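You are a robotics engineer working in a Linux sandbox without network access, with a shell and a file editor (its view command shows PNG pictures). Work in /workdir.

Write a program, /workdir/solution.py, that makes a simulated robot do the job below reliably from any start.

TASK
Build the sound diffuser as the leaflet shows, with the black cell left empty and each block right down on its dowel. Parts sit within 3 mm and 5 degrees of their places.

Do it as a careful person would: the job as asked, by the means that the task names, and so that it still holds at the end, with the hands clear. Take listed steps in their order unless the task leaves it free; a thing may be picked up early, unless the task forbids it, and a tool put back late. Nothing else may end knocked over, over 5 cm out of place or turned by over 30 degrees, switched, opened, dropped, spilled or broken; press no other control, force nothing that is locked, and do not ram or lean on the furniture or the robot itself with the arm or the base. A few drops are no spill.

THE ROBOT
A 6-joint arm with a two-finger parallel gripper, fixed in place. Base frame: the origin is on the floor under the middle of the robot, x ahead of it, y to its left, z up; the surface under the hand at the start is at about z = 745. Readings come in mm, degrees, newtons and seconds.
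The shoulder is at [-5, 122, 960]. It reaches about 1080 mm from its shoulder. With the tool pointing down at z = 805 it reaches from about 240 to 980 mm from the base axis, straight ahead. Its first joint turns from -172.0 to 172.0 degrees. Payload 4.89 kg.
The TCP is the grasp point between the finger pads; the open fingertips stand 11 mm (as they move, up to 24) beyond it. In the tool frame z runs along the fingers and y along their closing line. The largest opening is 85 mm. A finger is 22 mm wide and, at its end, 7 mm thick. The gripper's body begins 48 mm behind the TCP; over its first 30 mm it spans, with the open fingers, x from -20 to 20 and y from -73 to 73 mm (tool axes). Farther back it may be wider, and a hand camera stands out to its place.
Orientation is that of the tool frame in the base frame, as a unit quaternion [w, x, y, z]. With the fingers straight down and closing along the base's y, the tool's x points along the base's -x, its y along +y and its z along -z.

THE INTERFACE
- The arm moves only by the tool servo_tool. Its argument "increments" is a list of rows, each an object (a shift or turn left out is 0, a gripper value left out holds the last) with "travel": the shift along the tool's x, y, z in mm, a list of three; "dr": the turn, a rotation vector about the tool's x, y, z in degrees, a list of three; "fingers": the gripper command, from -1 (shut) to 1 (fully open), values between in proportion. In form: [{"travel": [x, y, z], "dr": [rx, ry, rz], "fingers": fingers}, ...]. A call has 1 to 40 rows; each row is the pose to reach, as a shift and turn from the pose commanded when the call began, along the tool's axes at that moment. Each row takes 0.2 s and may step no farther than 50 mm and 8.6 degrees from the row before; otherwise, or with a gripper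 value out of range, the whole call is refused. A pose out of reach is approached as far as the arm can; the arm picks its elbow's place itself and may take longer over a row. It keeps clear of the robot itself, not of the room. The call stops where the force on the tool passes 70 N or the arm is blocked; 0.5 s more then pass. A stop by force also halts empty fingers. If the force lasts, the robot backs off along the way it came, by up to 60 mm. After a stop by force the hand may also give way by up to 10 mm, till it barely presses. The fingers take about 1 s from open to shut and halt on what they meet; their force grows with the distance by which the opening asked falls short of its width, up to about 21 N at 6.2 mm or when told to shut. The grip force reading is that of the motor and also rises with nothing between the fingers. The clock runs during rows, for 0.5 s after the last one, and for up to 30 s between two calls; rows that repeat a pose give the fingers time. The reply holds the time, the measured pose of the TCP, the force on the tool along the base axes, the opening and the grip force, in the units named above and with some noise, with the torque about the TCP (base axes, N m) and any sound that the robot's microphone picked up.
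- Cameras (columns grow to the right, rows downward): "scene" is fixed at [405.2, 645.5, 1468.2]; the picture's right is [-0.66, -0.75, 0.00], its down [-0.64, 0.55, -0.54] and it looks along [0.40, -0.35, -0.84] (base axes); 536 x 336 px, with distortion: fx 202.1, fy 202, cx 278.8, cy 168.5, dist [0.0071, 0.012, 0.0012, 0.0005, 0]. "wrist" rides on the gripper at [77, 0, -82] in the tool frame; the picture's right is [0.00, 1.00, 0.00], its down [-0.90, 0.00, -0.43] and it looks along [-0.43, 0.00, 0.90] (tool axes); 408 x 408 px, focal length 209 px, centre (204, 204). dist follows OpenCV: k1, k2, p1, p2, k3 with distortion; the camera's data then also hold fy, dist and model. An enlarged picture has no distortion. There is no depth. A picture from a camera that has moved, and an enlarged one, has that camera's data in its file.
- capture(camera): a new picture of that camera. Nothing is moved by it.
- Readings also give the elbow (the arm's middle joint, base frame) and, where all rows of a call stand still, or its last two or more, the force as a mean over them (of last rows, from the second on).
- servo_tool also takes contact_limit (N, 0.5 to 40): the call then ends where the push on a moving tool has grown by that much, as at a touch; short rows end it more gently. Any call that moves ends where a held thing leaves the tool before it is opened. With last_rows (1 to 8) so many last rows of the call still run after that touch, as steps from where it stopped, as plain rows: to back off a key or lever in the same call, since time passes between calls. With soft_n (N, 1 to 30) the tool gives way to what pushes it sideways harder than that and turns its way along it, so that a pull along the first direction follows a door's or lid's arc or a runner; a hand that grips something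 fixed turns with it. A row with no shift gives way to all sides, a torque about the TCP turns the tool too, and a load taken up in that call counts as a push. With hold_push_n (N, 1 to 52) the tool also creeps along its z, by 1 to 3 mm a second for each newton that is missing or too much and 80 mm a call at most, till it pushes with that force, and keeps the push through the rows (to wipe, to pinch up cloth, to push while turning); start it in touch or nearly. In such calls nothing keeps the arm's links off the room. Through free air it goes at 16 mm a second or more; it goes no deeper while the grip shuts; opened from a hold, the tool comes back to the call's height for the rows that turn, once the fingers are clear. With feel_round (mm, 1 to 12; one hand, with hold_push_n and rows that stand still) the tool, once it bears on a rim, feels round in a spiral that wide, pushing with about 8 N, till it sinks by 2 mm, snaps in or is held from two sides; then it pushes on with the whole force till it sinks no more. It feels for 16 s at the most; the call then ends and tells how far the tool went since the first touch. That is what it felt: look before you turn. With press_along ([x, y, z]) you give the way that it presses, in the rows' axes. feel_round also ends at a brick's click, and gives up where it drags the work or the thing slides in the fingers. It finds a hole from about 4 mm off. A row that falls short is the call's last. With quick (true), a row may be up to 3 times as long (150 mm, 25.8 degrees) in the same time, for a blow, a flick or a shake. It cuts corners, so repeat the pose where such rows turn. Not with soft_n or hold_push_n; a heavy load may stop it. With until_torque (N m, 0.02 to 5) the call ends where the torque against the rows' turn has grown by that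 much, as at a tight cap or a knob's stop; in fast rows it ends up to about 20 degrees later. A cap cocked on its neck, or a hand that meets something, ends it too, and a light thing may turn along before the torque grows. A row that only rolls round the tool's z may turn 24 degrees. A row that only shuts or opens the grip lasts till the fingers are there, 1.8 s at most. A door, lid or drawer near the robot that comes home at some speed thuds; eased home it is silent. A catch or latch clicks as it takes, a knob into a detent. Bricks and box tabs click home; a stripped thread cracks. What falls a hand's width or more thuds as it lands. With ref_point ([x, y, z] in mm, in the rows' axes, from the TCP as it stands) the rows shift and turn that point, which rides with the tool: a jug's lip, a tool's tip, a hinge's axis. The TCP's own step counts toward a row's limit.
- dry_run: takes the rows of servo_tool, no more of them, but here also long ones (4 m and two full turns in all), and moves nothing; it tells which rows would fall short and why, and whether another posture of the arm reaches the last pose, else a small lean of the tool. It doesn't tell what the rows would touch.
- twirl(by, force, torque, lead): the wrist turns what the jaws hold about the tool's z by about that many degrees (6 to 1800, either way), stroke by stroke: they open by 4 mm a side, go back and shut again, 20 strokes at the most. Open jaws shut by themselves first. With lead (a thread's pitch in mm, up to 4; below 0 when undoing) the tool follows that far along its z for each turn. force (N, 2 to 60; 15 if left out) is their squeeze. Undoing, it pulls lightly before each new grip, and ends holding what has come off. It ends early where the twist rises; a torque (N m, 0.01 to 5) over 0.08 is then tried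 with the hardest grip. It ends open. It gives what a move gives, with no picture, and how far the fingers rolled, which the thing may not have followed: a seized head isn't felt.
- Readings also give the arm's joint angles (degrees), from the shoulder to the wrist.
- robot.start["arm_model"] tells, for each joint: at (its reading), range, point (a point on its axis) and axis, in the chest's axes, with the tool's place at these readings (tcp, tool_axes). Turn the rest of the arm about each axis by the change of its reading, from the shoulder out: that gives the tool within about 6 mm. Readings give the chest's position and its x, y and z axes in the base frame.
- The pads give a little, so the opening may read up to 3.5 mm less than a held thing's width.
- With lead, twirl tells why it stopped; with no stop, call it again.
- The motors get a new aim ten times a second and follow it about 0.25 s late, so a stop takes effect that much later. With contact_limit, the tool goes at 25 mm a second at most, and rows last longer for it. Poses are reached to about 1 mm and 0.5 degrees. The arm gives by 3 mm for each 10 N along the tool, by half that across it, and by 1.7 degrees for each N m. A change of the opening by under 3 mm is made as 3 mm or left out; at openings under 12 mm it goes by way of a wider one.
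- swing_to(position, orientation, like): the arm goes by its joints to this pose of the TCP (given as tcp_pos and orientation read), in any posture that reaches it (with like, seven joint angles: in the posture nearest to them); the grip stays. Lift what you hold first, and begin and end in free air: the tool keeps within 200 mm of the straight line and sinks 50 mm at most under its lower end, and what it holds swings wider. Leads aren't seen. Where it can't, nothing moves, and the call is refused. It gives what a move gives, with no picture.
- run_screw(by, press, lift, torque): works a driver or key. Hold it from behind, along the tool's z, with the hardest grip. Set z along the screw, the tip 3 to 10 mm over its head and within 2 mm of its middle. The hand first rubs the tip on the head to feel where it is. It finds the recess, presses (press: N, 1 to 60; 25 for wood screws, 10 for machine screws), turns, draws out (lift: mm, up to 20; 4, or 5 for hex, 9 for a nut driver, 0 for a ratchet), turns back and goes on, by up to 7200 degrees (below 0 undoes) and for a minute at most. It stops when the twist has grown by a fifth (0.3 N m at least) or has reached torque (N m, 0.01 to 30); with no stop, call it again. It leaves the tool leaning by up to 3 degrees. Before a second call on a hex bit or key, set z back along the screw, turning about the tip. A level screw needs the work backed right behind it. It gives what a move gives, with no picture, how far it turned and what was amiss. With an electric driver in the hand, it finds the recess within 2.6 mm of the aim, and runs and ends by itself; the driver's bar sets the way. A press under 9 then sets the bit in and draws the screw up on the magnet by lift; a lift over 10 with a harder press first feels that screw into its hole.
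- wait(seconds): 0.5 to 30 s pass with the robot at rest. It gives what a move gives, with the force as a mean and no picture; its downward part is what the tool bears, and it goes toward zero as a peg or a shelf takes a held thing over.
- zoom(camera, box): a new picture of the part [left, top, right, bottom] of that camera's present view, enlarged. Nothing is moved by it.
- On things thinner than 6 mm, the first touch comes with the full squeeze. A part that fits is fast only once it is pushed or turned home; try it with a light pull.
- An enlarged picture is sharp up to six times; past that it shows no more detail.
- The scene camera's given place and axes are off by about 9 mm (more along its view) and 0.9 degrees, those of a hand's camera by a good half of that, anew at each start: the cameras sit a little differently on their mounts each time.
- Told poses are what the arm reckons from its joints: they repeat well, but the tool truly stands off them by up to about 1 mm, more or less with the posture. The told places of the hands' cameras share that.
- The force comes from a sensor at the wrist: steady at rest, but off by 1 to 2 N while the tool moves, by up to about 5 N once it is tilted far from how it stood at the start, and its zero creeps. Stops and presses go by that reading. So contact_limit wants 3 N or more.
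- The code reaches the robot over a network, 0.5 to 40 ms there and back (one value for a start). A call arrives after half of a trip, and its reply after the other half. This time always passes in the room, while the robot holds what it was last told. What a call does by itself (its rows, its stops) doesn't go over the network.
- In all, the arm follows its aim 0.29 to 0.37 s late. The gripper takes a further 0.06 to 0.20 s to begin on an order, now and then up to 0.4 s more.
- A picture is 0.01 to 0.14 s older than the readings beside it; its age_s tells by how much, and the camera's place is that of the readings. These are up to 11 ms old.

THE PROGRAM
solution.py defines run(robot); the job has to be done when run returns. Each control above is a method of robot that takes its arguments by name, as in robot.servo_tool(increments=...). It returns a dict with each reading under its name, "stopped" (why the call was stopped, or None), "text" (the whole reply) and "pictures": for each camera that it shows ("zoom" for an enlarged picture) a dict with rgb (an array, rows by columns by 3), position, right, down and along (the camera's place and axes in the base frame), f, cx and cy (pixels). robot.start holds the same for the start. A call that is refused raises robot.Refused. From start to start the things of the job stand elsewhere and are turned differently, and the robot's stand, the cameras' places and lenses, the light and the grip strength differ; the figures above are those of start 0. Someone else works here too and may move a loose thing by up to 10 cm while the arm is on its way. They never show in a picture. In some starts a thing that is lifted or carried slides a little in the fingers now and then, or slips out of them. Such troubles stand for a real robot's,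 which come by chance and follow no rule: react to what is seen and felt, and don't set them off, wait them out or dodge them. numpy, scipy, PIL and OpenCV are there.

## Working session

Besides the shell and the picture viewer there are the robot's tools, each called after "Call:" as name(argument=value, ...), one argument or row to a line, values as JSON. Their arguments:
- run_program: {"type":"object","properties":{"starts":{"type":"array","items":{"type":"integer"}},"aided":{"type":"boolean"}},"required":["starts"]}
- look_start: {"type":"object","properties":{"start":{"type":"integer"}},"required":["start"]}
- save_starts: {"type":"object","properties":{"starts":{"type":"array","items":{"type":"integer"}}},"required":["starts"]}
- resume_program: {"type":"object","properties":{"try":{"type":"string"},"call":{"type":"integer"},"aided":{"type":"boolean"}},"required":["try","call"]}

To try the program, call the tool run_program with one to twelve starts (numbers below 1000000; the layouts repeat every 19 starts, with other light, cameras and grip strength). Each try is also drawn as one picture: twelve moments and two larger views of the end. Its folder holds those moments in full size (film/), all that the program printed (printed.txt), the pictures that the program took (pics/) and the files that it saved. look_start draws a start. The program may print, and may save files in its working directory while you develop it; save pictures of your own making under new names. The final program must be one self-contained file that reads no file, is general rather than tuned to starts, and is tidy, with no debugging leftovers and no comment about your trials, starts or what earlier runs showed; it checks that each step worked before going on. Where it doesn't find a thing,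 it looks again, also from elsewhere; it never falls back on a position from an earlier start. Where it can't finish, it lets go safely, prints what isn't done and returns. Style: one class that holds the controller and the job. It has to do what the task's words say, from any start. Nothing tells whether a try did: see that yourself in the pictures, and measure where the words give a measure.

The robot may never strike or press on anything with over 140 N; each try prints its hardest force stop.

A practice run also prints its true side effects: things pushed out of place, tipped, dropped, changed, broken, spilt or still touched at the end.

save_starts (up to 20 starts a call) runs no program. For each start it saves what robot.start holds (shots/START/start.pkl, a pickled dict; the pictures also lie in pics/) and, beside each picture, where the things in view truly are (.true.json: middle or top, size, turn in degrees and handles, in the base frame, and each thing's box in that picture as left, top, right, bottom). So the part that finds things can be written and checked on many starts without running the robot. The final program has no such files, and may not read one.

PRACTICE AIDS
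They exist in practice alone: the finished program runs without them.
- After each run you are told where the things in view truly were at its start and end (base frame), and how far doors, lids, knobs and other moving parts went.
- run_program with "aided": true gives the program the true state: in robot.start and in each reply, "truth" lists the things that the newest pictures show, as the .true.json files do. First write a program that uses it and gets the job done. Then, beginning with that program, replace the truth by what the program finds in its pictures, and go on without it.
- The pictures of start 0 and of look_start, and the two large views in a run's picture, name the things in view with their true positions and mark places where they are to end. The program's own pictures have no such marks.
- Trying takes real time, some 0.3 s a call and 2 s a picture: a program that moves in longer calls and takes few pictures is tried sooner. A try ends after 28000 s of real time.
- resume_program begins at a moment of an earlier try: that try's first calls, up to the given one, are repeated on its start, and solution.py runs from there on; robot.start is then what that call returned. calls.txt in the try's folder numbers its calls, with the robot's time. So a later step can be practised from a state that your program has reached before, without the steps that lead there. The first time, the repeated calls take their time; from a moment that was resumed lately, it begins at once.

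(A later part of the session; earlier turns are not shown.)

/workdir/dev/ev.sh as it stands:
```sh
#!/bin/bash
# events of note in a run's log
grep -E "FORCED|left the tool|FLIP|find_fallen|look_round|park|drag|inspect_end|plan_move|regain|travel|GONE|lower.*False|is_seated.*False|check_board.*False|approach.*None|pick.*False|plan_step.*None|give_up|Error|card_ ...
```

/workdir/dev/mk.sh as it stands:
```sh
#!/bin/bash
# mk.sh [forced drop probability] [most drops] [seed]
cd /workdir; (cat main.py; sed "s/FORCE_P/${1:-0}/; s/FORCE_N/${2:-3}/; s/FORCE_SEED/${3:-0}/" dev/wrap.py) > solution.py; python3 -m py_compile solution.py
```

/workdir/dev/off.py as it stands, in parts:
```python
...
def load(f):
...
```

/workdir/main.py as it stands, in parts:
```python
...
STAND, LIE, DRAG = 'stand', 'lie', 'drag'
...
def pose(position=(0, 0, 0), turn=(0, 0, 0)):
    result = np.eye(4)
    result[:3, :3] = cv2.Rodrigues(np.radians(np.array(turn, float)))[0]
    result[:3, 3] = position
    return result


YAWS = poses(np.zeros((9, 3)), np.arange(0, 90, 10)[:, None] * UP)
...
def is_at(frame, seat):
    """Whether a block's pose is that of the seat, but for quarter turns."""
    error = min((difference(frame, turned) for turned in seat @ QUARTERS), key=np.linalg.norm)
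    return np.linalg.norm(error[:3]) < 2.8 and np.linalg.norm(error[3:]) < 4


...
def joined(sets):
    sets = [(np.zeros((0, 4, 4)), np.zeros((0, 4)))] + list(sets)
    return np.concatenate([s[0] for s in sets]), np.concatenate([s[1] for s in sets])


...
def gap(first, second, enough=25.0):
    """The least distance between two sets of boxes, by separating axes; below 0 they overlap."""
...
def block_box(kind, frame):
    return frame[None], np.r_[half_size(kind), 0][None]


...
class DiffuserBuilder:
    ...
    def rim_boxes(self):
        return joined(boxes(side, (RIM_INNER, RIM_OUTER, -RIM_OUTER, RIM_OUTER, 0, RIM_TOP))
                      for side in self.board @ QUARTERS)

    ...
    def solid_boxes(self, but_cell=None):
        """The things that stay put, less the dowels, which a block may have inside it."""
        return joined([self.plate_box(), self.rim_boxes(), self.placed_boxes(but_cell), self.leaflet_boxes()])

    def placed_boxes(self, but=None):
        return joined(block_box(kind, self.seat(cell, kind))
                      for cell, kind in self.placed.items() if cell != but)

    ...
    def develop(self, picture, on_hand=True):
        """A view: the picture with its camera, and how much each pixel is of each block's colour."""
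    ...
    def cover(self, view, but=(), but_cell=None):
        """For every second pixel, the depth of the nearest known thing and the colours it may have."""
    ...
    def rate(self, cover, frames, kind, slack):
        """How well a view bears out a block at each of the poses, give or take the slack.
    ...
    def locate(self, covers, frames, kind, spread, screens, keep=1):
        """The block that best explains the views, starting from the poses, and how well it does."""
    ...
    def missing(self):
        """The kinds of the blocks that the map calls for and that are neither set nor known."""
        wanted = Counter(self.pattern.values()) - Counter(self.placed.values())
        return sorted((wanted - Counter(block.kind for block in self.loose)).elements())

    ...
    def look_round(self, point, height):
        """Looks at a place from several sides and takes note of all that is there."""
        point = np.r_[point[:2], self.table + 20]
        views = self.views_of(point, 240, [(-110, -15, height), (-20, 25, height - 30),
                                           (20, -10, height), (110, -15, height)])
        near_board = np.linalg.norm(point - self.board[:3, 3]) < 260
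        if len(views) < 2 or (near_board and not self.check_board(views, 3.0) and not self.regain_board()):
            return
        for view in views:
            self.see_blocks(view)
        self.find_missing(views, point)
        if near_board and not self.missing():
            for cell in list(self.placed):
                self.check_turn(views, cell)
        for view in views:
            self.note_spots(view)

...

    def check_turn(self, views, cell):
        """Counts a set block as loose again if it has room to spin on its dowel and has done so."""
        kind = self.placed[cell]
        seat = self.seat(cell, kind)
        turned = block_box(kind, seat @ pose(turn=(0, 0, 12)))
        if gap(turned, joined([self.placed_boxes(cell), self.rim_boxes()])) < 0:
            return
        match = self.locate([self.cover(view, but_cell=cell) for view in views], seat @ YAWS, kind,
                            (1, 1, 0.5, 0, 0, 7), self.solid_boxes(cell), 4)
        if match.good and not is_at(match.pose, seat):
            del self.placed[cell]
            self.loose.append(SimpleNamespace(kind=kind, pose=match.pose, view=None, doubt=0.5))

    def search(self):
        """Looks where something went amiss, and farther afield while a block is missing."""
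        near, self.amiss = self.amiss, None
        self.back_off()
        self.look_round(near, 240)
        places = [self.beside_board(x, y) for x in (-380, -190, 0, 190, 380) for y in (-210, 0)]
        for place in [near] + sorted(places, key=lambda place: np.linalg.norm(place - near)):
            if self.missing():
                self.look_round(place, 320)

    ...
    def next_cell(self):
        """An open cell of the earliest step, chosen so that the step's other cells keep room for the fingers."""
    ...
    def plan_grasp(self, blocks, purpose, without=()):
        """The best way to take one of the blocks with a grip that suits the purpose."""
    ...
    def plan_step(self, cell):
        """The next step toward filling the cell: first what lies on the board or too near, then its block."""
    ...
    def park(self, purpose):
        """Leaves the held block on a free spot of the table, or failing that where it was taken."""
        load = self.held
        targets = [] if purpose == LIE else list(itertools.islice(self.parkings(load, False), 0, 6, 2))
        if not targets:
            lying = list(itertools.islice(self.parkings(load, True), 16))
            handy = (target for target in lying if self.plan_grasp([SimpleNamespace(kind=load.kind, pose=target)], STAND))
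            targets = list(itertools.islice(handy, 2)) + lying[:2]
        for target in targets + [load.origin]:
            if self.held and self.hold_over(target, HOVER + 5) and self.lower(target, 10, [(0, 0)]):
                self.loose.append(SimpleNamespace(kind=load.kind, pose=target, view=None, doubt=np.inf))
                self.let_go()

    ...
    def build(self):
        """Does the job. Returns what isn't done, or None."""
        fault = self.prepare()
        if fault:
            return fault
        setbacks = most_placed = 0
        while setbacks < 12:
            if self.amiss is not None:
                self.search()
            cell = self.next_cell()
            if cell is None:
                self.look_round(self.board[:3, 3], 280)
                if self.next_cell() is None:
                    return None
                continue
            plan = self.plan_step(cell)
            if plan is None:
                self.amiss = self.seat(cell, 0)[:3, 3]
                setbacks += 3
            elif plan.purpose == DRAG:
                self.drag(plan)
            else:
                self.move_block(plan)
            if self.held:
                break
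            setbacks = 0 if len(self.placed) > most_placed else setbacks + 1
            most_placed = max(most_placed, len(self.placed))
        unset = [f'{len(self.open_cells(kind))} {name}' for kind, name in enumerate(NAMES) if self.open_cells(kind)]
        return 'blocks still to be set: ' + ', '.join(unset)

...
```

```bash
cd /workdir/dev; for s in 7 8 5 9; do echo == $s; ./ev.sh ../runs/013_start$s 200; done; cat /tmp/mc.txt | tail -20
```

```text
== 7
[ 27 49.0] measure_card -> None card_left -339.5 
[ 27 49.0] survey () -> None leaflet (888.4,190.9,744.8 yaw -86.4 tilt 0.0) spots 62 missing []
[ 45 81.9] see_blocks (view) -> None n=14 (was 14) fresh 1 NEW k0(582.9,303.9,759.8 yaw 68.4 tilt 0.0) GONE k0(573.5,209.7,759.8 yaw 61.1 tilt 0.0) 
[ 45 81.9] approach -> None cpu 1.7
[ 80 151.0] FORCED DROP of kind 0 at (819.7,364.6,838.8 yaw 89.3 tilt 179.9)
[ 90 170.4] find_fallen (4 views,0,[819.6 364.9 764.75]) -> (812.0,383.5,786.8 yaw -174.8 tilt 7.6) FOUND true short d=[ 0.97 -4.53 0.23] dyaw=-1.2 tilt=7 [seen 1.00 col 1.00 edg 0.80 spill 0.01] cpu 
[ 90 170.4] look_round ([819.6 364.9 830.1],240) -> None missing [] placed 3 cpu 7.3
[ 90 170.4] plan_move -> grasp[k0 for stand at (812.0,383.5,786.8 yaw -174.8 tilt 7.6) tool (812.4,381.5,802.1 yaw -84.9 tilt 172.4) lean 0 hold 22 open 60.0 cost 0] 
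[ 97 191.8] FORCED DROP of kind 0 at (557.6,306.7,891.2 yaw -58.4 tilt 179.7)
[ 98 196.0] park (stand) -> None 
[101 199.5] TRUTH new short diffuser block [571. 164. 760.] yaw 81.0 tilt 180
[107 210.9] find_hole (1 views,{kind=0,pose=(570.4,164.3,759.8 yaw 81.6 tilt 180.0),doubt=4.27}) -> True FLIP [ 0. -0. -1.] 
[107 210.9] look_round ([557.6 306.5 882. ],240) -> None missing [] placed 3 cpu 3.6
[107 210.9] plan_move -> grasp[k0 for lie at (570.3,164.5,759.8 yaw 82.0 tilt 180.0) tool (572.5,179.6,772.3 yaw 82.0 tilt 140.0) lean -140 hold 22 open 60.0 cost 88] 
[116 239.8] TRUTH new short diffuser block [518. 266. 792.] yaw 74.0 tilt 90
[118 242.8] TRUTH new short diffuser block [517. 265. 765.] yaw -139.0 tilt 91
[120 245.9] park (lie) -> None cpu 4.3
[120 245.9] plan_move -> grasp[k0 for stand at (517.6,266.2,764.8 yaw 30.2 tilt 90.0) tool (509.7,261.6,782.0 yaw -149.8 tilt 150.0) lean -60 hold 23 open 60.0 cost 89] 
[132 275.6] park (stand) -> None 
[246 504.6] stop: stopped in row 8: the held thing left the tool; the commanded pose is now the measured one [642.9, 497.5, 908.7] F [-0.1, -0.4, 0.0] gap 0.0 
[246 504.6] pick -> False 
[248 507.1] TRUTH new long diffuser block [709. 481. 765.] yaw -111.0 tilt 90
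[254 518.5] find_fallen (4 views,2,[642.9 497.5 764.75]) -> (708.6,481.9,764.0 yaw -92.3 tilt 90.2) FOUND true long d=[ 0.42 -0.93 0.95] dyaw=-18.7 tilt=90 [seen 1.00 col 0.98 edg 0.91 spill 0.02] cpu
[256 527.3] find_hole (1 views,{kind=2,pose=(708.6,481.9,764.0 yaw -92.3 tilt 89.8),doubt=0.50}) -> True FLIP [ 0.93 -0.36 0. ] 
[256 527.3] inspect_end ({kind=2,pose=(708.6,481.9,764.0 yaw -92.3 tilt 89.8),doubt=0.50}) -> None 
[256 527.3] look_round ([642.9 497.5 908.7],240) -> None missing [] placed 10 cpu 5.8
[270 552.4] plan_move -> grasp[k2 for lie at (708.6,481.9,764.0 yaw -92.3 tilt 89.8) tool (708.6,482.1,778.5 yaw 158.8 tilt 179.5) lean 90 hold 28 open 60.0 cost -15] cpu 1.6
[279 575.8] TRUTH new long diffuser block [721. 504. 792.] yaw 128.0 tilt 90
[282 581.9] park (lie) -> None cpu 2.1
[282 581.9] plan_move -> grasp[k2 for stand at (720.1,504.4,764.8 yaw 154.0 tilt 90.0) tool (697.7,487.3,774.4 yaw 37.4 tilt 140.0) lean 50 hold 30 open 60.0 cost 89] 
[284 584.8] TRUTH new long diffuser block [721. 504. 765.] yaw 127.0 tilt 90
[294 610.1] park (stand) -> None 
[358 740.3] look_round ([757.63 304.46 744.8 ],280) -> None missing [] placed 15 cpu 2.0
== 8
[ 49 96.5] measure_card -> None card_left -365.0 
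[ 49 96.5] survey () -> None leaflet (884.1,164.5,745.2 yaw -91.4 tilt 0.0) spots 67 missing []
[ 56 113.6] FORCED DROP of kind 0 at (763.8,198.0,891.9 yaw -151.9 tilt 180.0)
[ 66 132.2] look_round ([738.3 197.4 892.1],240) -> None missing [] placed 0 cpu 4.5
[ 73 148.9] stop: stopped in row 6: the held thing left the tool; the commanded pose is now the measured one [767.6, 168.2, 839.0] F [-0.2, 0.4, -0.3] gap 0.0 
[ 73 148.9] pick -> False 
[ 82 164.2] look_round ([767.6 168.2 839. ],240) -> None missing [] placed 0 cpu 4.3
[257 527.6] FORCED DROP of kind 3 at (670.9,116.0,948.5 yaw 123.1 tilt 179.9)
[260 534.0] TRUTH new longest diffuser block [673. 34. 765.] yaw 73.0 tilt 90
[266 545.5] find_fallen (4 views,3,[662.3 132.2 765.16]) -> (673.7,33.3,764.2 yaw 177.1 tilt 89.5) FOUND true longest d=[-0.69 0.7 0.76] dyaw=-14.1 tilt=90 [seen 1.00 col 0.99 edg 0.94 spill 0.00] cpu
[269 559.2] find_hole (1 views,{kind=3,pose=(673.7,33.3,764.2 yaw 177.1 tilt 90.5),doubt=0.50}) -> True FLIP [-0.27 -0.96 -0.01] 
[269 559.2] inspect_end ({kind=3,pose=(673.7,33.3,764.2 yaw 177.1 tilt 90.5),doubt=0.50}) -> None 
[269 559.2] look_round ([662.3 132.2 948. ],240) -> None missing [] placed 12 cpu 5.4
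[319 672.6] look_round ([594.3 254.45 745.19],280) -> None missing [] placed 15 cpu 2.2
== 5
[ 29 51.5] measure_card -> None card_left -337.5 
[ 29 51.5] survey () -> None leaflet (572.8,55.5,744.9 yaw 86.2 tilt 0.0) spots 65 missing []
[134 266.0] FORCED DROP of kind 1 at (795.1,-23.2,905.7 yaw -168.6 tilt 160.0)
[137 273.3] TRUTH new medium diffuser block [852. 17. 765.] yaw -141.0 tilt 90
[143 284.9] see_blocks (view) -> None n=7 (was 8) fresh 0 GONE k1(850.9,17.2,770.9 yaw 41.7 tilt 0.0) 
[143 284.9] find_fallen (4 views,1,[772.8 -35.4 764.87]) -> (851.1,17.8,764.2 yaw 13.2 tilt 89.8) FOUND true medium d=[ 0.91 -0.82 0.82] dyaw=25.8 tilt=90 [seen 0.99 col 1.00 edg 0.91 spill 0.00] cpu 
[145 294.0] inspect_end ({kind=1,pose=(851.1,17.8,764.2 yaw 13.2 tilt 89.8),doubt=0.50}) -> None 
[145 294.0] look_round ([772.8 -35.4 905.5],240) -> None missing [] placed 7 cpu 6.6
[145 294.0] plan_move -> grasp[k1 for lie at (851.1,17.8,764.2 yaw 13.2 tilt 89.8) tool (855.3,21.4,776.7 yaw 40.1 tilt 179.8) lean -90 hold 30 open 60.0 cost -14] 
[152 309.6] FORCED DROP of kind 1 at (918.0,45.5,813.5 yaw -177.0 tilt 179.9)
[153 316.6] park (lie) -> None 
[156 323.0] TRUTH new medium diffuser block [958. 55. 765.] yaw -65.0 tilt 90
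[162 334.8] find_fallen (4 views,1,[918.2 45.4 764.87]) -> (958.2,55.7,763.5 yaw -5.1 tilt 88.5) FOUND true medium d=[-0.19 -0.65 1.51] dyaw=30.1 tilt=90 [seen 1.00 col 1.00 edg 0.93 spill 0.00] cpu 3
[164 345.6] find_hole (1 views,{kind=1,pose=(958.2,55.7,763.5 yaw -5.1 tilt 91.5),doubt=0.50}) -> True FLIP [-0.9 -0.43 -0.03] 
[164 345.6] inspect_end ({kind=1,pose=(958.2,55.7,763.5 yaw -5.1 tilt 91.5),doubt=0.50}) -> None 
[164 345.6] look_round ([918.2 45.4 804.5],240) -> None missing [] placed 7 cpu 6.4
[164 345.6] plan_move -> grasp[k1 for stand at (958.2,55.7,763.5 yaw -5.1 tilt 91.5) tool (944.1,49.2,773.9 yaw -154.2 tilt 148.5) lean -60 hold 31 open 60.0 cost 86] 
[173 366.1] TRUTH new medium diffuser block [925. 45. 792.] yaw -87.0 tilt 90
[176 372.2] park (stand) -> None 
[176 372.2] plan_move -> grasp[k1 for stand at (923.9,45.9,764.9 yaw 3.0 tilt 90.0) tool (906.6,44.9,774.4 yaw -177.0 tilt 140.0) lean -50 hold 30 open 60.0 cost 81] 
[178 375.2] TRUTH new medium diffuser block [924. 45. 765.] yaw -87.0 tilt 90
[188 402.4] park (stand) -> None 
[308 660.6] look_round ([ 757.23 -117.64 744.97],280) -> None missing [] placed 15 cpu 1.7
== 9
[ 27 48.0] measure_card -> None card_left -339.5 
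[ 27 48.0] survey () -> None leaflet (796.7,311.1,745.5 yaw -97.1 tilt 0.0) spots 71 missing []
[263 525.2] look_round ([614.53 321.08 745.5 ],280) -> None missing [] placed 15 cpu 2.3
136 ok 135 steps Counter({2: 60, 1: 40, 3: 33, 4: 2})
True 100 012_start16 2 upside r 922 axis 152 card [ 232. -358.] 14s ['own:lie/-140/30', 'own:lie/-90/28', 'own:stand/-60/26', 'own:cell/0/32']
True 101 011_start17 0 lie r 698 axis -28 card [  57. -105.] 29s ['k3:stand/0/32', 'own:lie/110/23', 'own:stand/-60/23', 'own:cell/0/17']
False 103 012_start15 0 lie r 995 axis -41 card [-131. -462.] 0s ['NONE']
```

View /workdir/runs/013_start7/film.png

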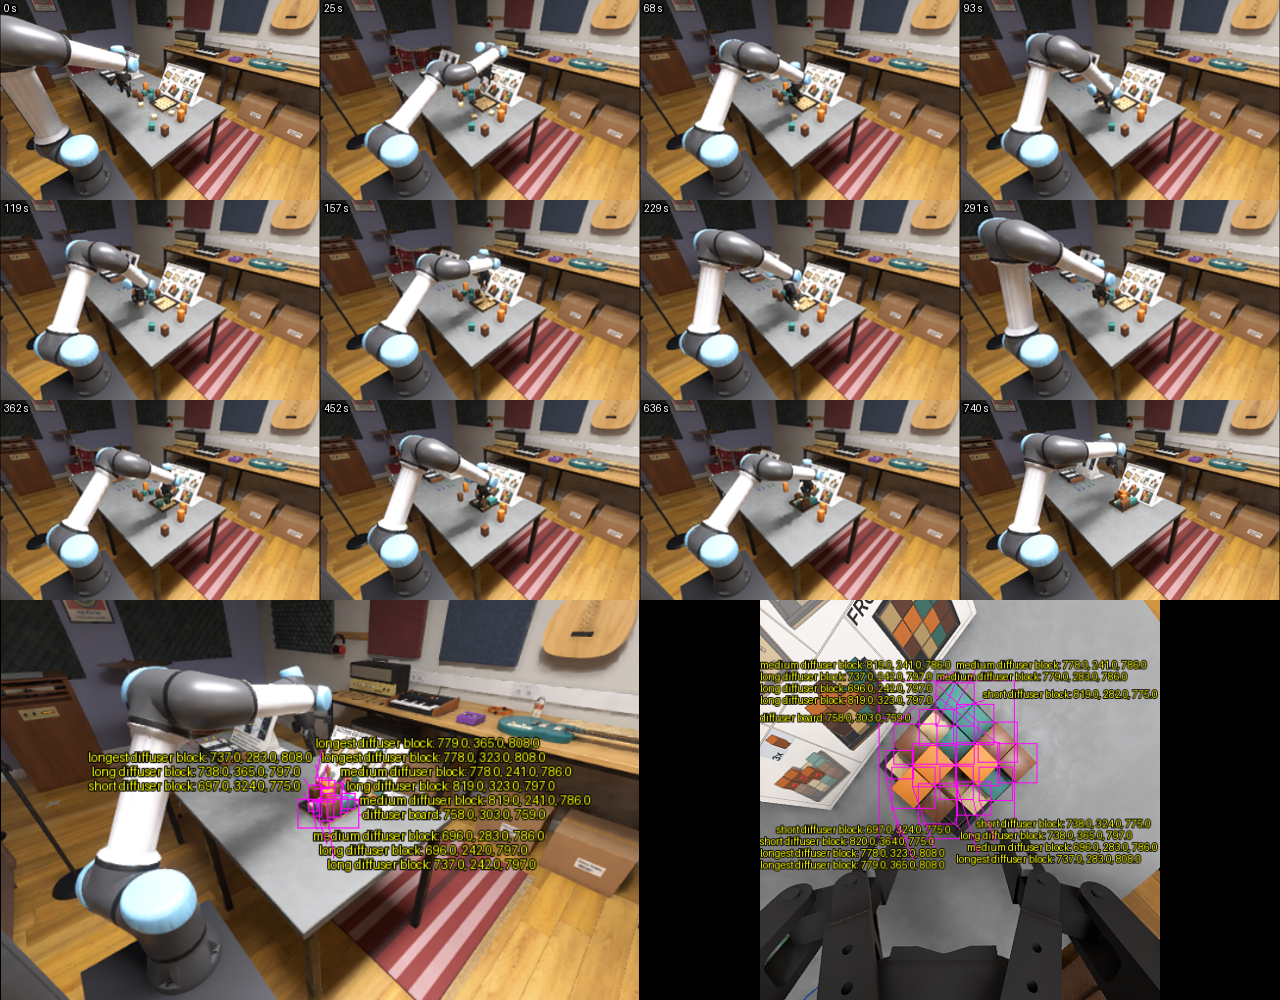

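```bash
cd /workdir; ls runs/013_start7 | grep -v '^st_' ; ls runs/013_start7/film runs/013_start7/pics | head -30; cat runs/013_start7/printed.txt; head -5 runs/013_start7/calls.txt; cat summ.py | head -30; du -sh runs; df -h . | tail -1
```

```text
calls.txt
film
film.png
log.txt
pics
printed.txt
solution.py
runs/013_start7/film:
00_0s.png
01_25s.png
02_68s.png
03_93s.png
04_119s.png
05_157s.png
06_229s.png
07_291s.png
08_362s.png
09_452s.png
10_636s.png
11_740s.png

runs/013_start7/pics:
000_scene.json
000_scene.png
000_wrist.json
000_wrist.png
003_wrist.json
003_wrist.png
005_wrist.json
005_wrist.png
006_zoom.json
006_zoom.png
009_zoom.json
009_zoom.png
011_zoom.json
011_zoom.png
014_zoom.json
The diffuser is built.
1 5.5 s servo_tool
2 5.5 s capture
3 8.0 s servo_tool
4 8.0 s capture
5 8.1 s zoom
import json,pickle,numpy as np
for s in range(19):
    d=pickle.load(open(f'shots/{s}/start.pkl','rb'))
    th={}
    for c in ('scene','wrist'):
        for t in json.load(open(f'shots/{s}/pics/000_{c}.true.json'))['things']:
            th[(t['name'],tuple(t['centre']))]=t
    th=list(th.values())
    from collections import Counter
    b=[t for t in th if 'board' in t['name']][0]
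    bl=[t for t in th if 'block' in t['name']]
    P=np.array([t['centre'][:2] for t in bl])
    D=np.linalg.norm(P[:,None]-P[None],axis=2)+np.eye(len(P))*1e4
    print(s,'tcp',d['tcp_pos'],'board',b['centre'],b['size'],b['yaw'],b['foot_top_z'],dict(Counter((t['name'].split()[0],tuple(t['size'])) for t in bl)))
    print('    mind',D.min().round(),'r',np.linalg.norm(P,axis=1).min().round(),np.linalg.norm(P,axis=1).max().round(),'x',P[:,0].min(),P[:,0].max(),'y',P[:,1].min(),P[:,1].max(),set(t['tilt'] for t in bl),set(t['name'] for t in th if 'diffuser' not in t['name']), 'cam',d['pictures']['scene']['position'],d['pictures']['scene']['rgb'].shape,d['pictures']['scene']['f'],d['pictures']['wrist']['f'],d['arm_model']['point'][0], d['chest position'])
1.6G	runs
/dev/vda        252G  2.9G   79G   4% /
```

```bash
cd /workdir; awk 'length>120{print FILENAME": "FNR": "length}' main.py; awk 'length>110' main.py | wc -l; python3 -m pyflakes main.py 2>&1 | head; python3 - <<'E'
import ast,re
s=open('main.py').read(); t=ast.parse(s)
names=[n.name for n in ast.walk(t) if isinstance(n,ast.FunctionDef)]+[x.id for n in t.body if isinstance(n,ast.Assign) for x in ast.walk(n.targets[0]) if isinstance(x,ast.Name)]
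for n in names:
    if len(re.findall(r'\b'+n+r'\b',s))<2: print('unused',n)
print([n.name for n in ast.walk(t) if isinstance(n,ast.FunctionDef) and not ast.get_docstring(n)])
E
cat dev/off.py; python3 - <<'E'
import pickle,glob
f=sorted(glob.glob('/workdir/runs/013_start7/st_*'))[-1]
d=pickle.load(open(f,'rb')); print(f,d['truth'][:2],len(d['truth']))
E
```

```text
main.py: 1721: 122
26
python3.13: No module named pyflakes
unused run
unused __init__
['poses', 'pose', 'shifted', 'transform', 'bearing', 'unit', 'first_of', 'ramp', 'rod', 'joined', 'lowest', 'sample', 'half_size', 'block_box', 'finger_boxes', 'run', '__init__', 'note', 'arm_boxes', 'line', 'rise_by', 'set_fingers', 'rim_boxes', 'plate_box', 'board_boxes', 'placed_boxes', 'loose_boxes', 'card', 'leaflet_boxes', 'obstacles', 'moving_boxes', 'told_pose', 'camera', 'visible', 'edge', 'visit', 'fit_board', 'find_black_cell', 'read_map', 'paint', 'forget', 'open_cells', 'seatings', 'plan_parking', 'gripping', 'still_held', 'let_go', 'is_seated', 'project', 'probe', 'shares', 'merit', 'distance', 'height']
"""Offline access to the states that the practice logger pickled."""
import pickle,glob,sys,json,numpy as np,cv2
sys.path.insert(0,'/workdir')
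import main as M
from main import *
np.set_printoptions(suppress=True,precision=2,linewidth=200)
KIND={'short':0,'medium':1,'long':2,'longest':3}
def load(f):
    d=pickle.load(open(f,'rb')); b=object.__new__(M.DiffuserBuilder); vars(b).update(d['state'])
    if not hasattr(b,'failures'): b.failures=[]; b.amiss=None
    if not hasattr(b,'dice'):
        b.dice=np.random.default_rng(0); b.card_left=CARD_LEFT+8
        if b.leaflet is not None: b.leaflet=b.leaflet@pose((130,-3.5,0))
    pic=dict(d['picture']); pic['rgb']=cv2.imdecode(pic['rgb'],1)
    truth=[SimpleNamespace(kind=KIND[t['name'].split()[0]],pose=pose(t['centre'],(0,0,t['yaw'])),tilt=t['tilt'],raw=t) for t in d['truth'] or [] if 'block' in t['name']]
    return b,pic,truth,d
def files(pat='*',who='*'): return sorted(glob.glob(f'/workdir/runs/{pat}/st_*_{who}.pkl'))
def draw(b,view,im,kind,frame,col=(0,255,0),s=1):
    h=half_size(kind); c=np.array(list(itertools.product((-1,1),repeat=3)))
    p=(b.project(view,transform(frame,c*h))[0]+.5)*s-.5
    for i in range(8):
        for j in range(i):
            if abs(c[i]-c[j]).sum()==2: cv2.line(im,tuple(np.int32(p[i]*16)),tuple(np.int32(p[j]*16)),col,1,cv2.LINE_AA,4)
def bgr(pic,s=1): return cv2.resize(np.ascontiguousarray(pic['rgb'][...,::-1]),None,fx=s,fy=s,interpolation=cv2.INTER_CUBIC)
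/workdir/runs/013_start7/st_358_look_round.pkl [{'name': 'diffuser board', 'centre': [758.0, 303.0, 759.0], 'size': [189.0, 189.0, 29.0], 'yaw': -91.0, 'tilt': 0, 'foot_top_z': [745.0, 774.0]}, {'name': 'short diffuser block', 'centre': [819.0, 282.0, 775.0], 'size': [40.0, 40.0, 30.0], 'yaw': -90.0, 'tilt': 0, 'foot_top_z': [760.0, 790.0]}] 16
```

```bash
cd /workdir/dev; cat > fin.py <<'E'
from off import *
import os
rows=[]
for run in sorted(glob.glob('/workdir/runs/'+sys.argv[1])):
    fs=sorted(glob.glob(run+'/st_*'))[-4:]
    if not fs or not all('look_round' in f for f in fs): continue
    views=[]
    for f in fs:
        b,pic,truth,d=load(f); views.append(b.develop(pic))
    if len(b.placed)<15: continue
    out=[]
    for cell,kind in b.placed.items():
        seat=b.seat(cell,kind); covers=[b.cover(v,but_cell=cell) for v in views]
        def agg(frame,kind):
            r=[b.rate(c,frame[None],kind,1.5) for c in covers]
            seen=np.array([x.seen[0] for x in r])+1e-9
            return seen.sum(), seen@[x.colour[0] for x in r]/seen.sum(), seen@[x.edges[0] for x in r]/seen.sum()
        out.append((*agg(seat,kind),kind))
    out=np.array(out); rows.append(out)
    print(os.path.basename(run),'min seen %.2f colour %.2f edges %.2f'%tuple(out[:,:3].min(0)), 'kinds', out[out[:,:3].argmin(0),3])
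E
OMP_NUM_THREADS=1 python3 fin.py '01*'
```

```text
011_start10 min seen 1.29 colour 0.82 edges 0.88 kinds [0. 0. 1.]
011_start14 min seen 1.28 colour 0.89 edges 0.88 kinds [0. 0. 1.]
011_start17 min seen 1.38 colour 0.88 edges 0.89 kinds [0. 0. 2.]
012_start15 min seen 1.93 colour 0.82 edges 0.91 kinds [1. 0. 1.]
012_start16 min seen 2.16 colour 0.84 edges 0.81 kinds [1. 0. 0.]
012_start2 min seen 1.11 colour 0.84 edges 0.84 kinds [0. 0. 2.]
013_start5 min seen 1.39 colour 0.93 edges 0.91 kinds [0. 2. 2.]
013_start7 min seen 1.29 colour 0.87 edges 0.89 kinds [0. 0. 2.]
013_start8 min seen 1.94 colour 0.95 edges 0.93 kinds [0. 1. 1.]
013_start9 min seen 1.28 colour 0.77 edges 0.85 kinds [0. 0. 0.]
```

```bash
cd /workdir/dev; cat > fin2.py <<'E'
from off import *
import os
yes,no=[],[]
for run in sorted(glob.glob('/workdir/runs/'+sys.argv[1])):
    fs=sorted(glob.glob(run+'/st_*_look_round.pkl'))
    groups=[]
    for f in fs:
        n=int(os.path.basename(f).split('_')[1])
        if groups and n-groups[-1][-1][0]<=3 and len(groups[-1])<4: groups[-1].append((n,f))
        else: groups.append([(n,f)])
    for g in groups:
        if len(g)<3: continue
        views=[]
        for n,f in g:
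            b,pic,truth,d=load(f); views.append(b.develop(pic))
        if not truth or b.missing(): continue
        for cell,kind in b.pattern.items():
            seat=b.seat(cell,kind); covers=[b.cover(v,but_cell=cell) for v in views]
            r=[b.rate(c,seat[None],kind,1.5) for c in covers]
            seen=np.array([x.seen[0] for x in r])+1e-9
            v=(seen.sum(), seen@[x.colour[0] for x in r]/seen.sum(), seen@[x.edges[0] for x in r]/seen.sum(),kind)
            if v[0]>0.8: (yes if cell in b.placed else no).append(v)
yes,no=np.array(yes),np.array(no)
for k in range(4):
    for name,a in (('set',yes),('open',no)):
        a=a[a[:,3]==k]
        if len(a): print(k,name,len(a),'colour',np.percentile(a[:,1],[0,10,50,90,100]),'edges',np.percentile(a[:,2],[0,10,50,90,100]),'prod',np.percentile(a[:,1]*a[:,2],[0,10,50,90,100]))
E
OMP_NUM_THREADS=1 python3 fin2.py '01[1-3]*'
```

```text
0 set 48 colour [0.77 0.86 1.   1.   1.  ] edges [0.81 0.9  0.98 1.   1.  ] prod [0.65 0.8  0.96 0.99 1.  ]
1 set 48 colour [0.88 0.94 0.98 1.   1.  ] edges [0.87 0.91 0.96 0.99 1.  ] prod [0.83 0.86 0.94 0.99 1.  ]
2 set 46 colour [0.86 0.92 0.98 1.   1.  ] edges [0.82 0.9  0.94 0.98 0.99] prod [0.8  0.83 0.91 0.98 0.99]
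2 open 2 colour [0.48 0.48 0.48 0.48 0.48] edges [0.42 0.42 0.43 0.44 0.44] prod [0.2  0.2  0.2  0.21 0.21]
3 set 30 colour [0.96 0.98 1.   1.   1.  ] edges [0.91 0.94 0.97 0.99 1.  ] prod [0.88 0.94 0.96 0.99 1.  ]
3 open 6 colour [0.45 0.45 0.48 0.5  0.5 ] edges [0.2  0.21 0.26 0.29 0.3 ] prod [0.1  0.1  0.12 0.15 0.15]
```

```bash
cd /workdir; cp main.py dev/main_v2.py; python3 - <<'E'
s=open('main.py').read()
a=s.index("    def check_turn(self, views, cell):"); b=s.index("    def search(self):")
s=s[:a]+'''    def check_set(self, views, cell):
        """No longer counts a block as set if it has spun on its dowel or is gone."""
        kind = self.placed[cell]
        seat = self.seat(cell, kind)
        spun = block_box(kind, seat @ pose(turn=(0, 0, 12)))
        free = gap(spun, joined([self.placed_boxes(cell), self.rim_boxes()])) >= 0
        frames, spin = (seat @ YAWS, 7) if free else (seat[None], 0.5)
        match = self.locate([self.cover(view, but_cell=cell) for view in views], frames, kind,
                            (1, 1, 0.5, 0, 0, spin), self.solid_boxes(cell), 4)
        if free and match.good and not is_at(match.pose, seat):
            del self.placed[cell]
            self.loose.append(SimpleNamespace(kind=kind, pose=match.pose, view=None, doubt=0.5))
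        elif match.seen > 0.4 and match.colour * match.edges < 0.35:
            del self.placed[cell]
            self.amiss = seat[:3, 3]

'''+s[b:]
s=s.replace("self.check_turn(views, cell)","self.check_set(views, cell)")
s=s.replace('''                if self.next_cell() is None:
                    return None
                continue
            plan = self.plan_step(cell)
            if plan is None:
''','''                if self.next_cell() is None:
                    return None
            elif (plan := self.plan_step(cell)) is None:
''')
s=s.replace('''            handy = (target for target in lying if self.plan_grasp([SimpleNamespace(kind=load.kind, pose=target)], STAND))
''','''            handy = (target for target in lying
                     if self.plan_grasp([SimpleNamespace(kind=load.kind, pose=target)], STAND))
''')
open('main.py','w').write(s)
E
sed -n '/    def build/,/    def work/p' main.py
cd dev; cat > fin3.py <<'E'
from off import *
import os,time
for run in sorted(glob.glob('/workdir/runs/'+sys.argv[1])):
    fs=sorted(glob.glob(run+'/st_*'))[-4:]
    if not fs or not all('look_round' in f for f in fs): continue
    views=[]
    for f in fs:
        b,pic,truth,d=load(f); views.append(b.develop(pic))
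    if len(b.placed)<15: continue
    t=time.time(); ms=[]
    loc=b.locate
    def loc2(*a,**k):
        m=loc(*a,**k); ms.append((m.seen,m.colour*m.edges)); return m
    b.locate=loc2
    for cell in list(b.placed): b.check_set(views,cell)
    print(os.path.basename(run),len(b.placed),np.min(ms,0),'%.1fs'%(time.time()-t))
E
OMP_NUM_THREADS=1 python3 fin3.py '01*'
```

```text
    def build(self):
        """Does the job. Returns what isn't done, or None."""
        fault = self.prepare()
        if fault:
            return fault
        setbacks = most_placed = 0
        while setbacks < 12:
            if self.amiss is not None:
                self.search()
            cell = self.next_cell()
            if cell is None:
                self.look_round(self.board[:3, 3], 280)
                if self.next_cell() is None:
                    return None
            elif (plan := self.plan_step(cell)) is None:
                self.amiss = self.seat(cell, 0)[:3, 3]
                setbacks += 3
            elif plan.purpose == DRAG:
                self.drag(plan)
            else:
                self.move_block(plan)
            if self.held:
                break
            setbacks = 0 if len(self.placed) > most_placed else setbacks + 1
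            most_placed = max(most_placed, len(self.placed))
        unset = [f'{len(self.open_cells(kind))} {name}' for kind, name in enumerate(NAMES) if self.open_cells(kind)]
        return 'blocks still to be set: ' + ', '.join(unset)

    def work(self):
011_start10 15 [0.45 0.7 ] 1.9s
011_start14 15 [0.45 0.78] 1.8s
011_start17 15 [0.48 0.78] 1.9s
012_start15 15 [0.64 0.72] 1.9s
012_start16 15 [0.65 0.65] 1.9s
012_start2 15 [0.45 0.65] 1.9s
013_start5 15 [0.44 0.8 ] 1.9s
013_start7 15 [0.48 0.68] 1.9s
013_start8 15 [0.51 0.83] 1.8s
013_start9 15 [0.45 0.55] 1.8s
```

```bash
cd /workdir; sed -i 's/elif match.seen > 0.4 and match.colour \* match.edges < 0.35:/elif match.seen > 0.35 and match.colour * match.edges < 0.35:/' main.py; dev/mk.sh; cat > dev/chk.py <<'E'
"""End poses against the map. Arguments: aided run folders, or '-' for 'truly, at the end' lines on stdin."""
import sys,re,glob,pickle,numpy as np
KIND={'short':0,'medium':1,'long':2,'longest':3}
MAP=np.array([[2,1,0,-1],[2,3,0,2],[1,1,3,3],[1,0,2,0]])   # as the leaflet shows it from above: rows down, columns right
def check(name,things):
    board=[t for t in things if t[0]=='diffuser'][0]; blocks=[t for t in things if t[0]!='diffuser']
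    best=None
    for q in range(4):
        a=np.radians(board[2]+90*q); R=np.array([[np.cos(a),-np.sin(a)],[np.sin(a),np.cos(a)]])
        errs=[];cells=set()
        for n,c,yaw in blocks:
            p=(np.array(c[:2])-board[1][:2])@R; col=int(round(p[0]/41+1.5)); row=int(round(1.5-p[1]/41))
            if not(0<=col<4 and 0<=row<4) or MAP[row,col]!=KIND[n]: continue
            cells.add((row,col))
            errs.append((np.hypot(p[0]-(col-1.5)*41,p[1]-(1.5-row)*41),abs(c[2]-775-11*KIND[n]),abs((yaw-board[2]+45)%90-45)))
        if best is None or len(cells)>best[0]: best=(len(cells),np.max(errs,0) if errs else None,q)
    print(name,'right cells',best[0],'of',len(blocks),'worst xy %.1f z %.1f yaw %.0f'%tuple(best[1]),'quarter',best[2])
for arg in sys.argv[1:]:
    if arg=='-':
        for i,l in enumerate(sys.stdin):
            t=[(n,[float(x) for x in c.split(',')],float(y)) for n,c,y in re.findall(r'(\w+) (?:diffuser block|board) middle \[([^\]]*)\], turned (-?[\d.]+)',l)]
            if t: check(l.split()[0],t)
    else:
        d=pickle.load(open(sorted(glob.glob(arg+'/st_*'))[-1],'rb'))
        if d['truth']: check(arg.split('/')[-1],[(t['name'].split()[0],t['centre'],t['yaw']) for t in d['truth'] if 'diffuser' in t['name']])
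E
cd dev; python3 chk.py ../runs/013*
```

```text
013_start5 right cells 15 of 15 worst xy 1.3 z 0.0 yaw 1 quarter 2
013_start7 right cells 15 of 15 worst xy 1.2 z 0.0 yaw 1 quarter 2
013_start8 right cells 15 of 15 worst xy 1.3 z 0.0 yaw 0 quarter 2
013_start9 right cells 15 of 15 worst xy 1.7 z 0.0 yaw 0 quarter 2
```

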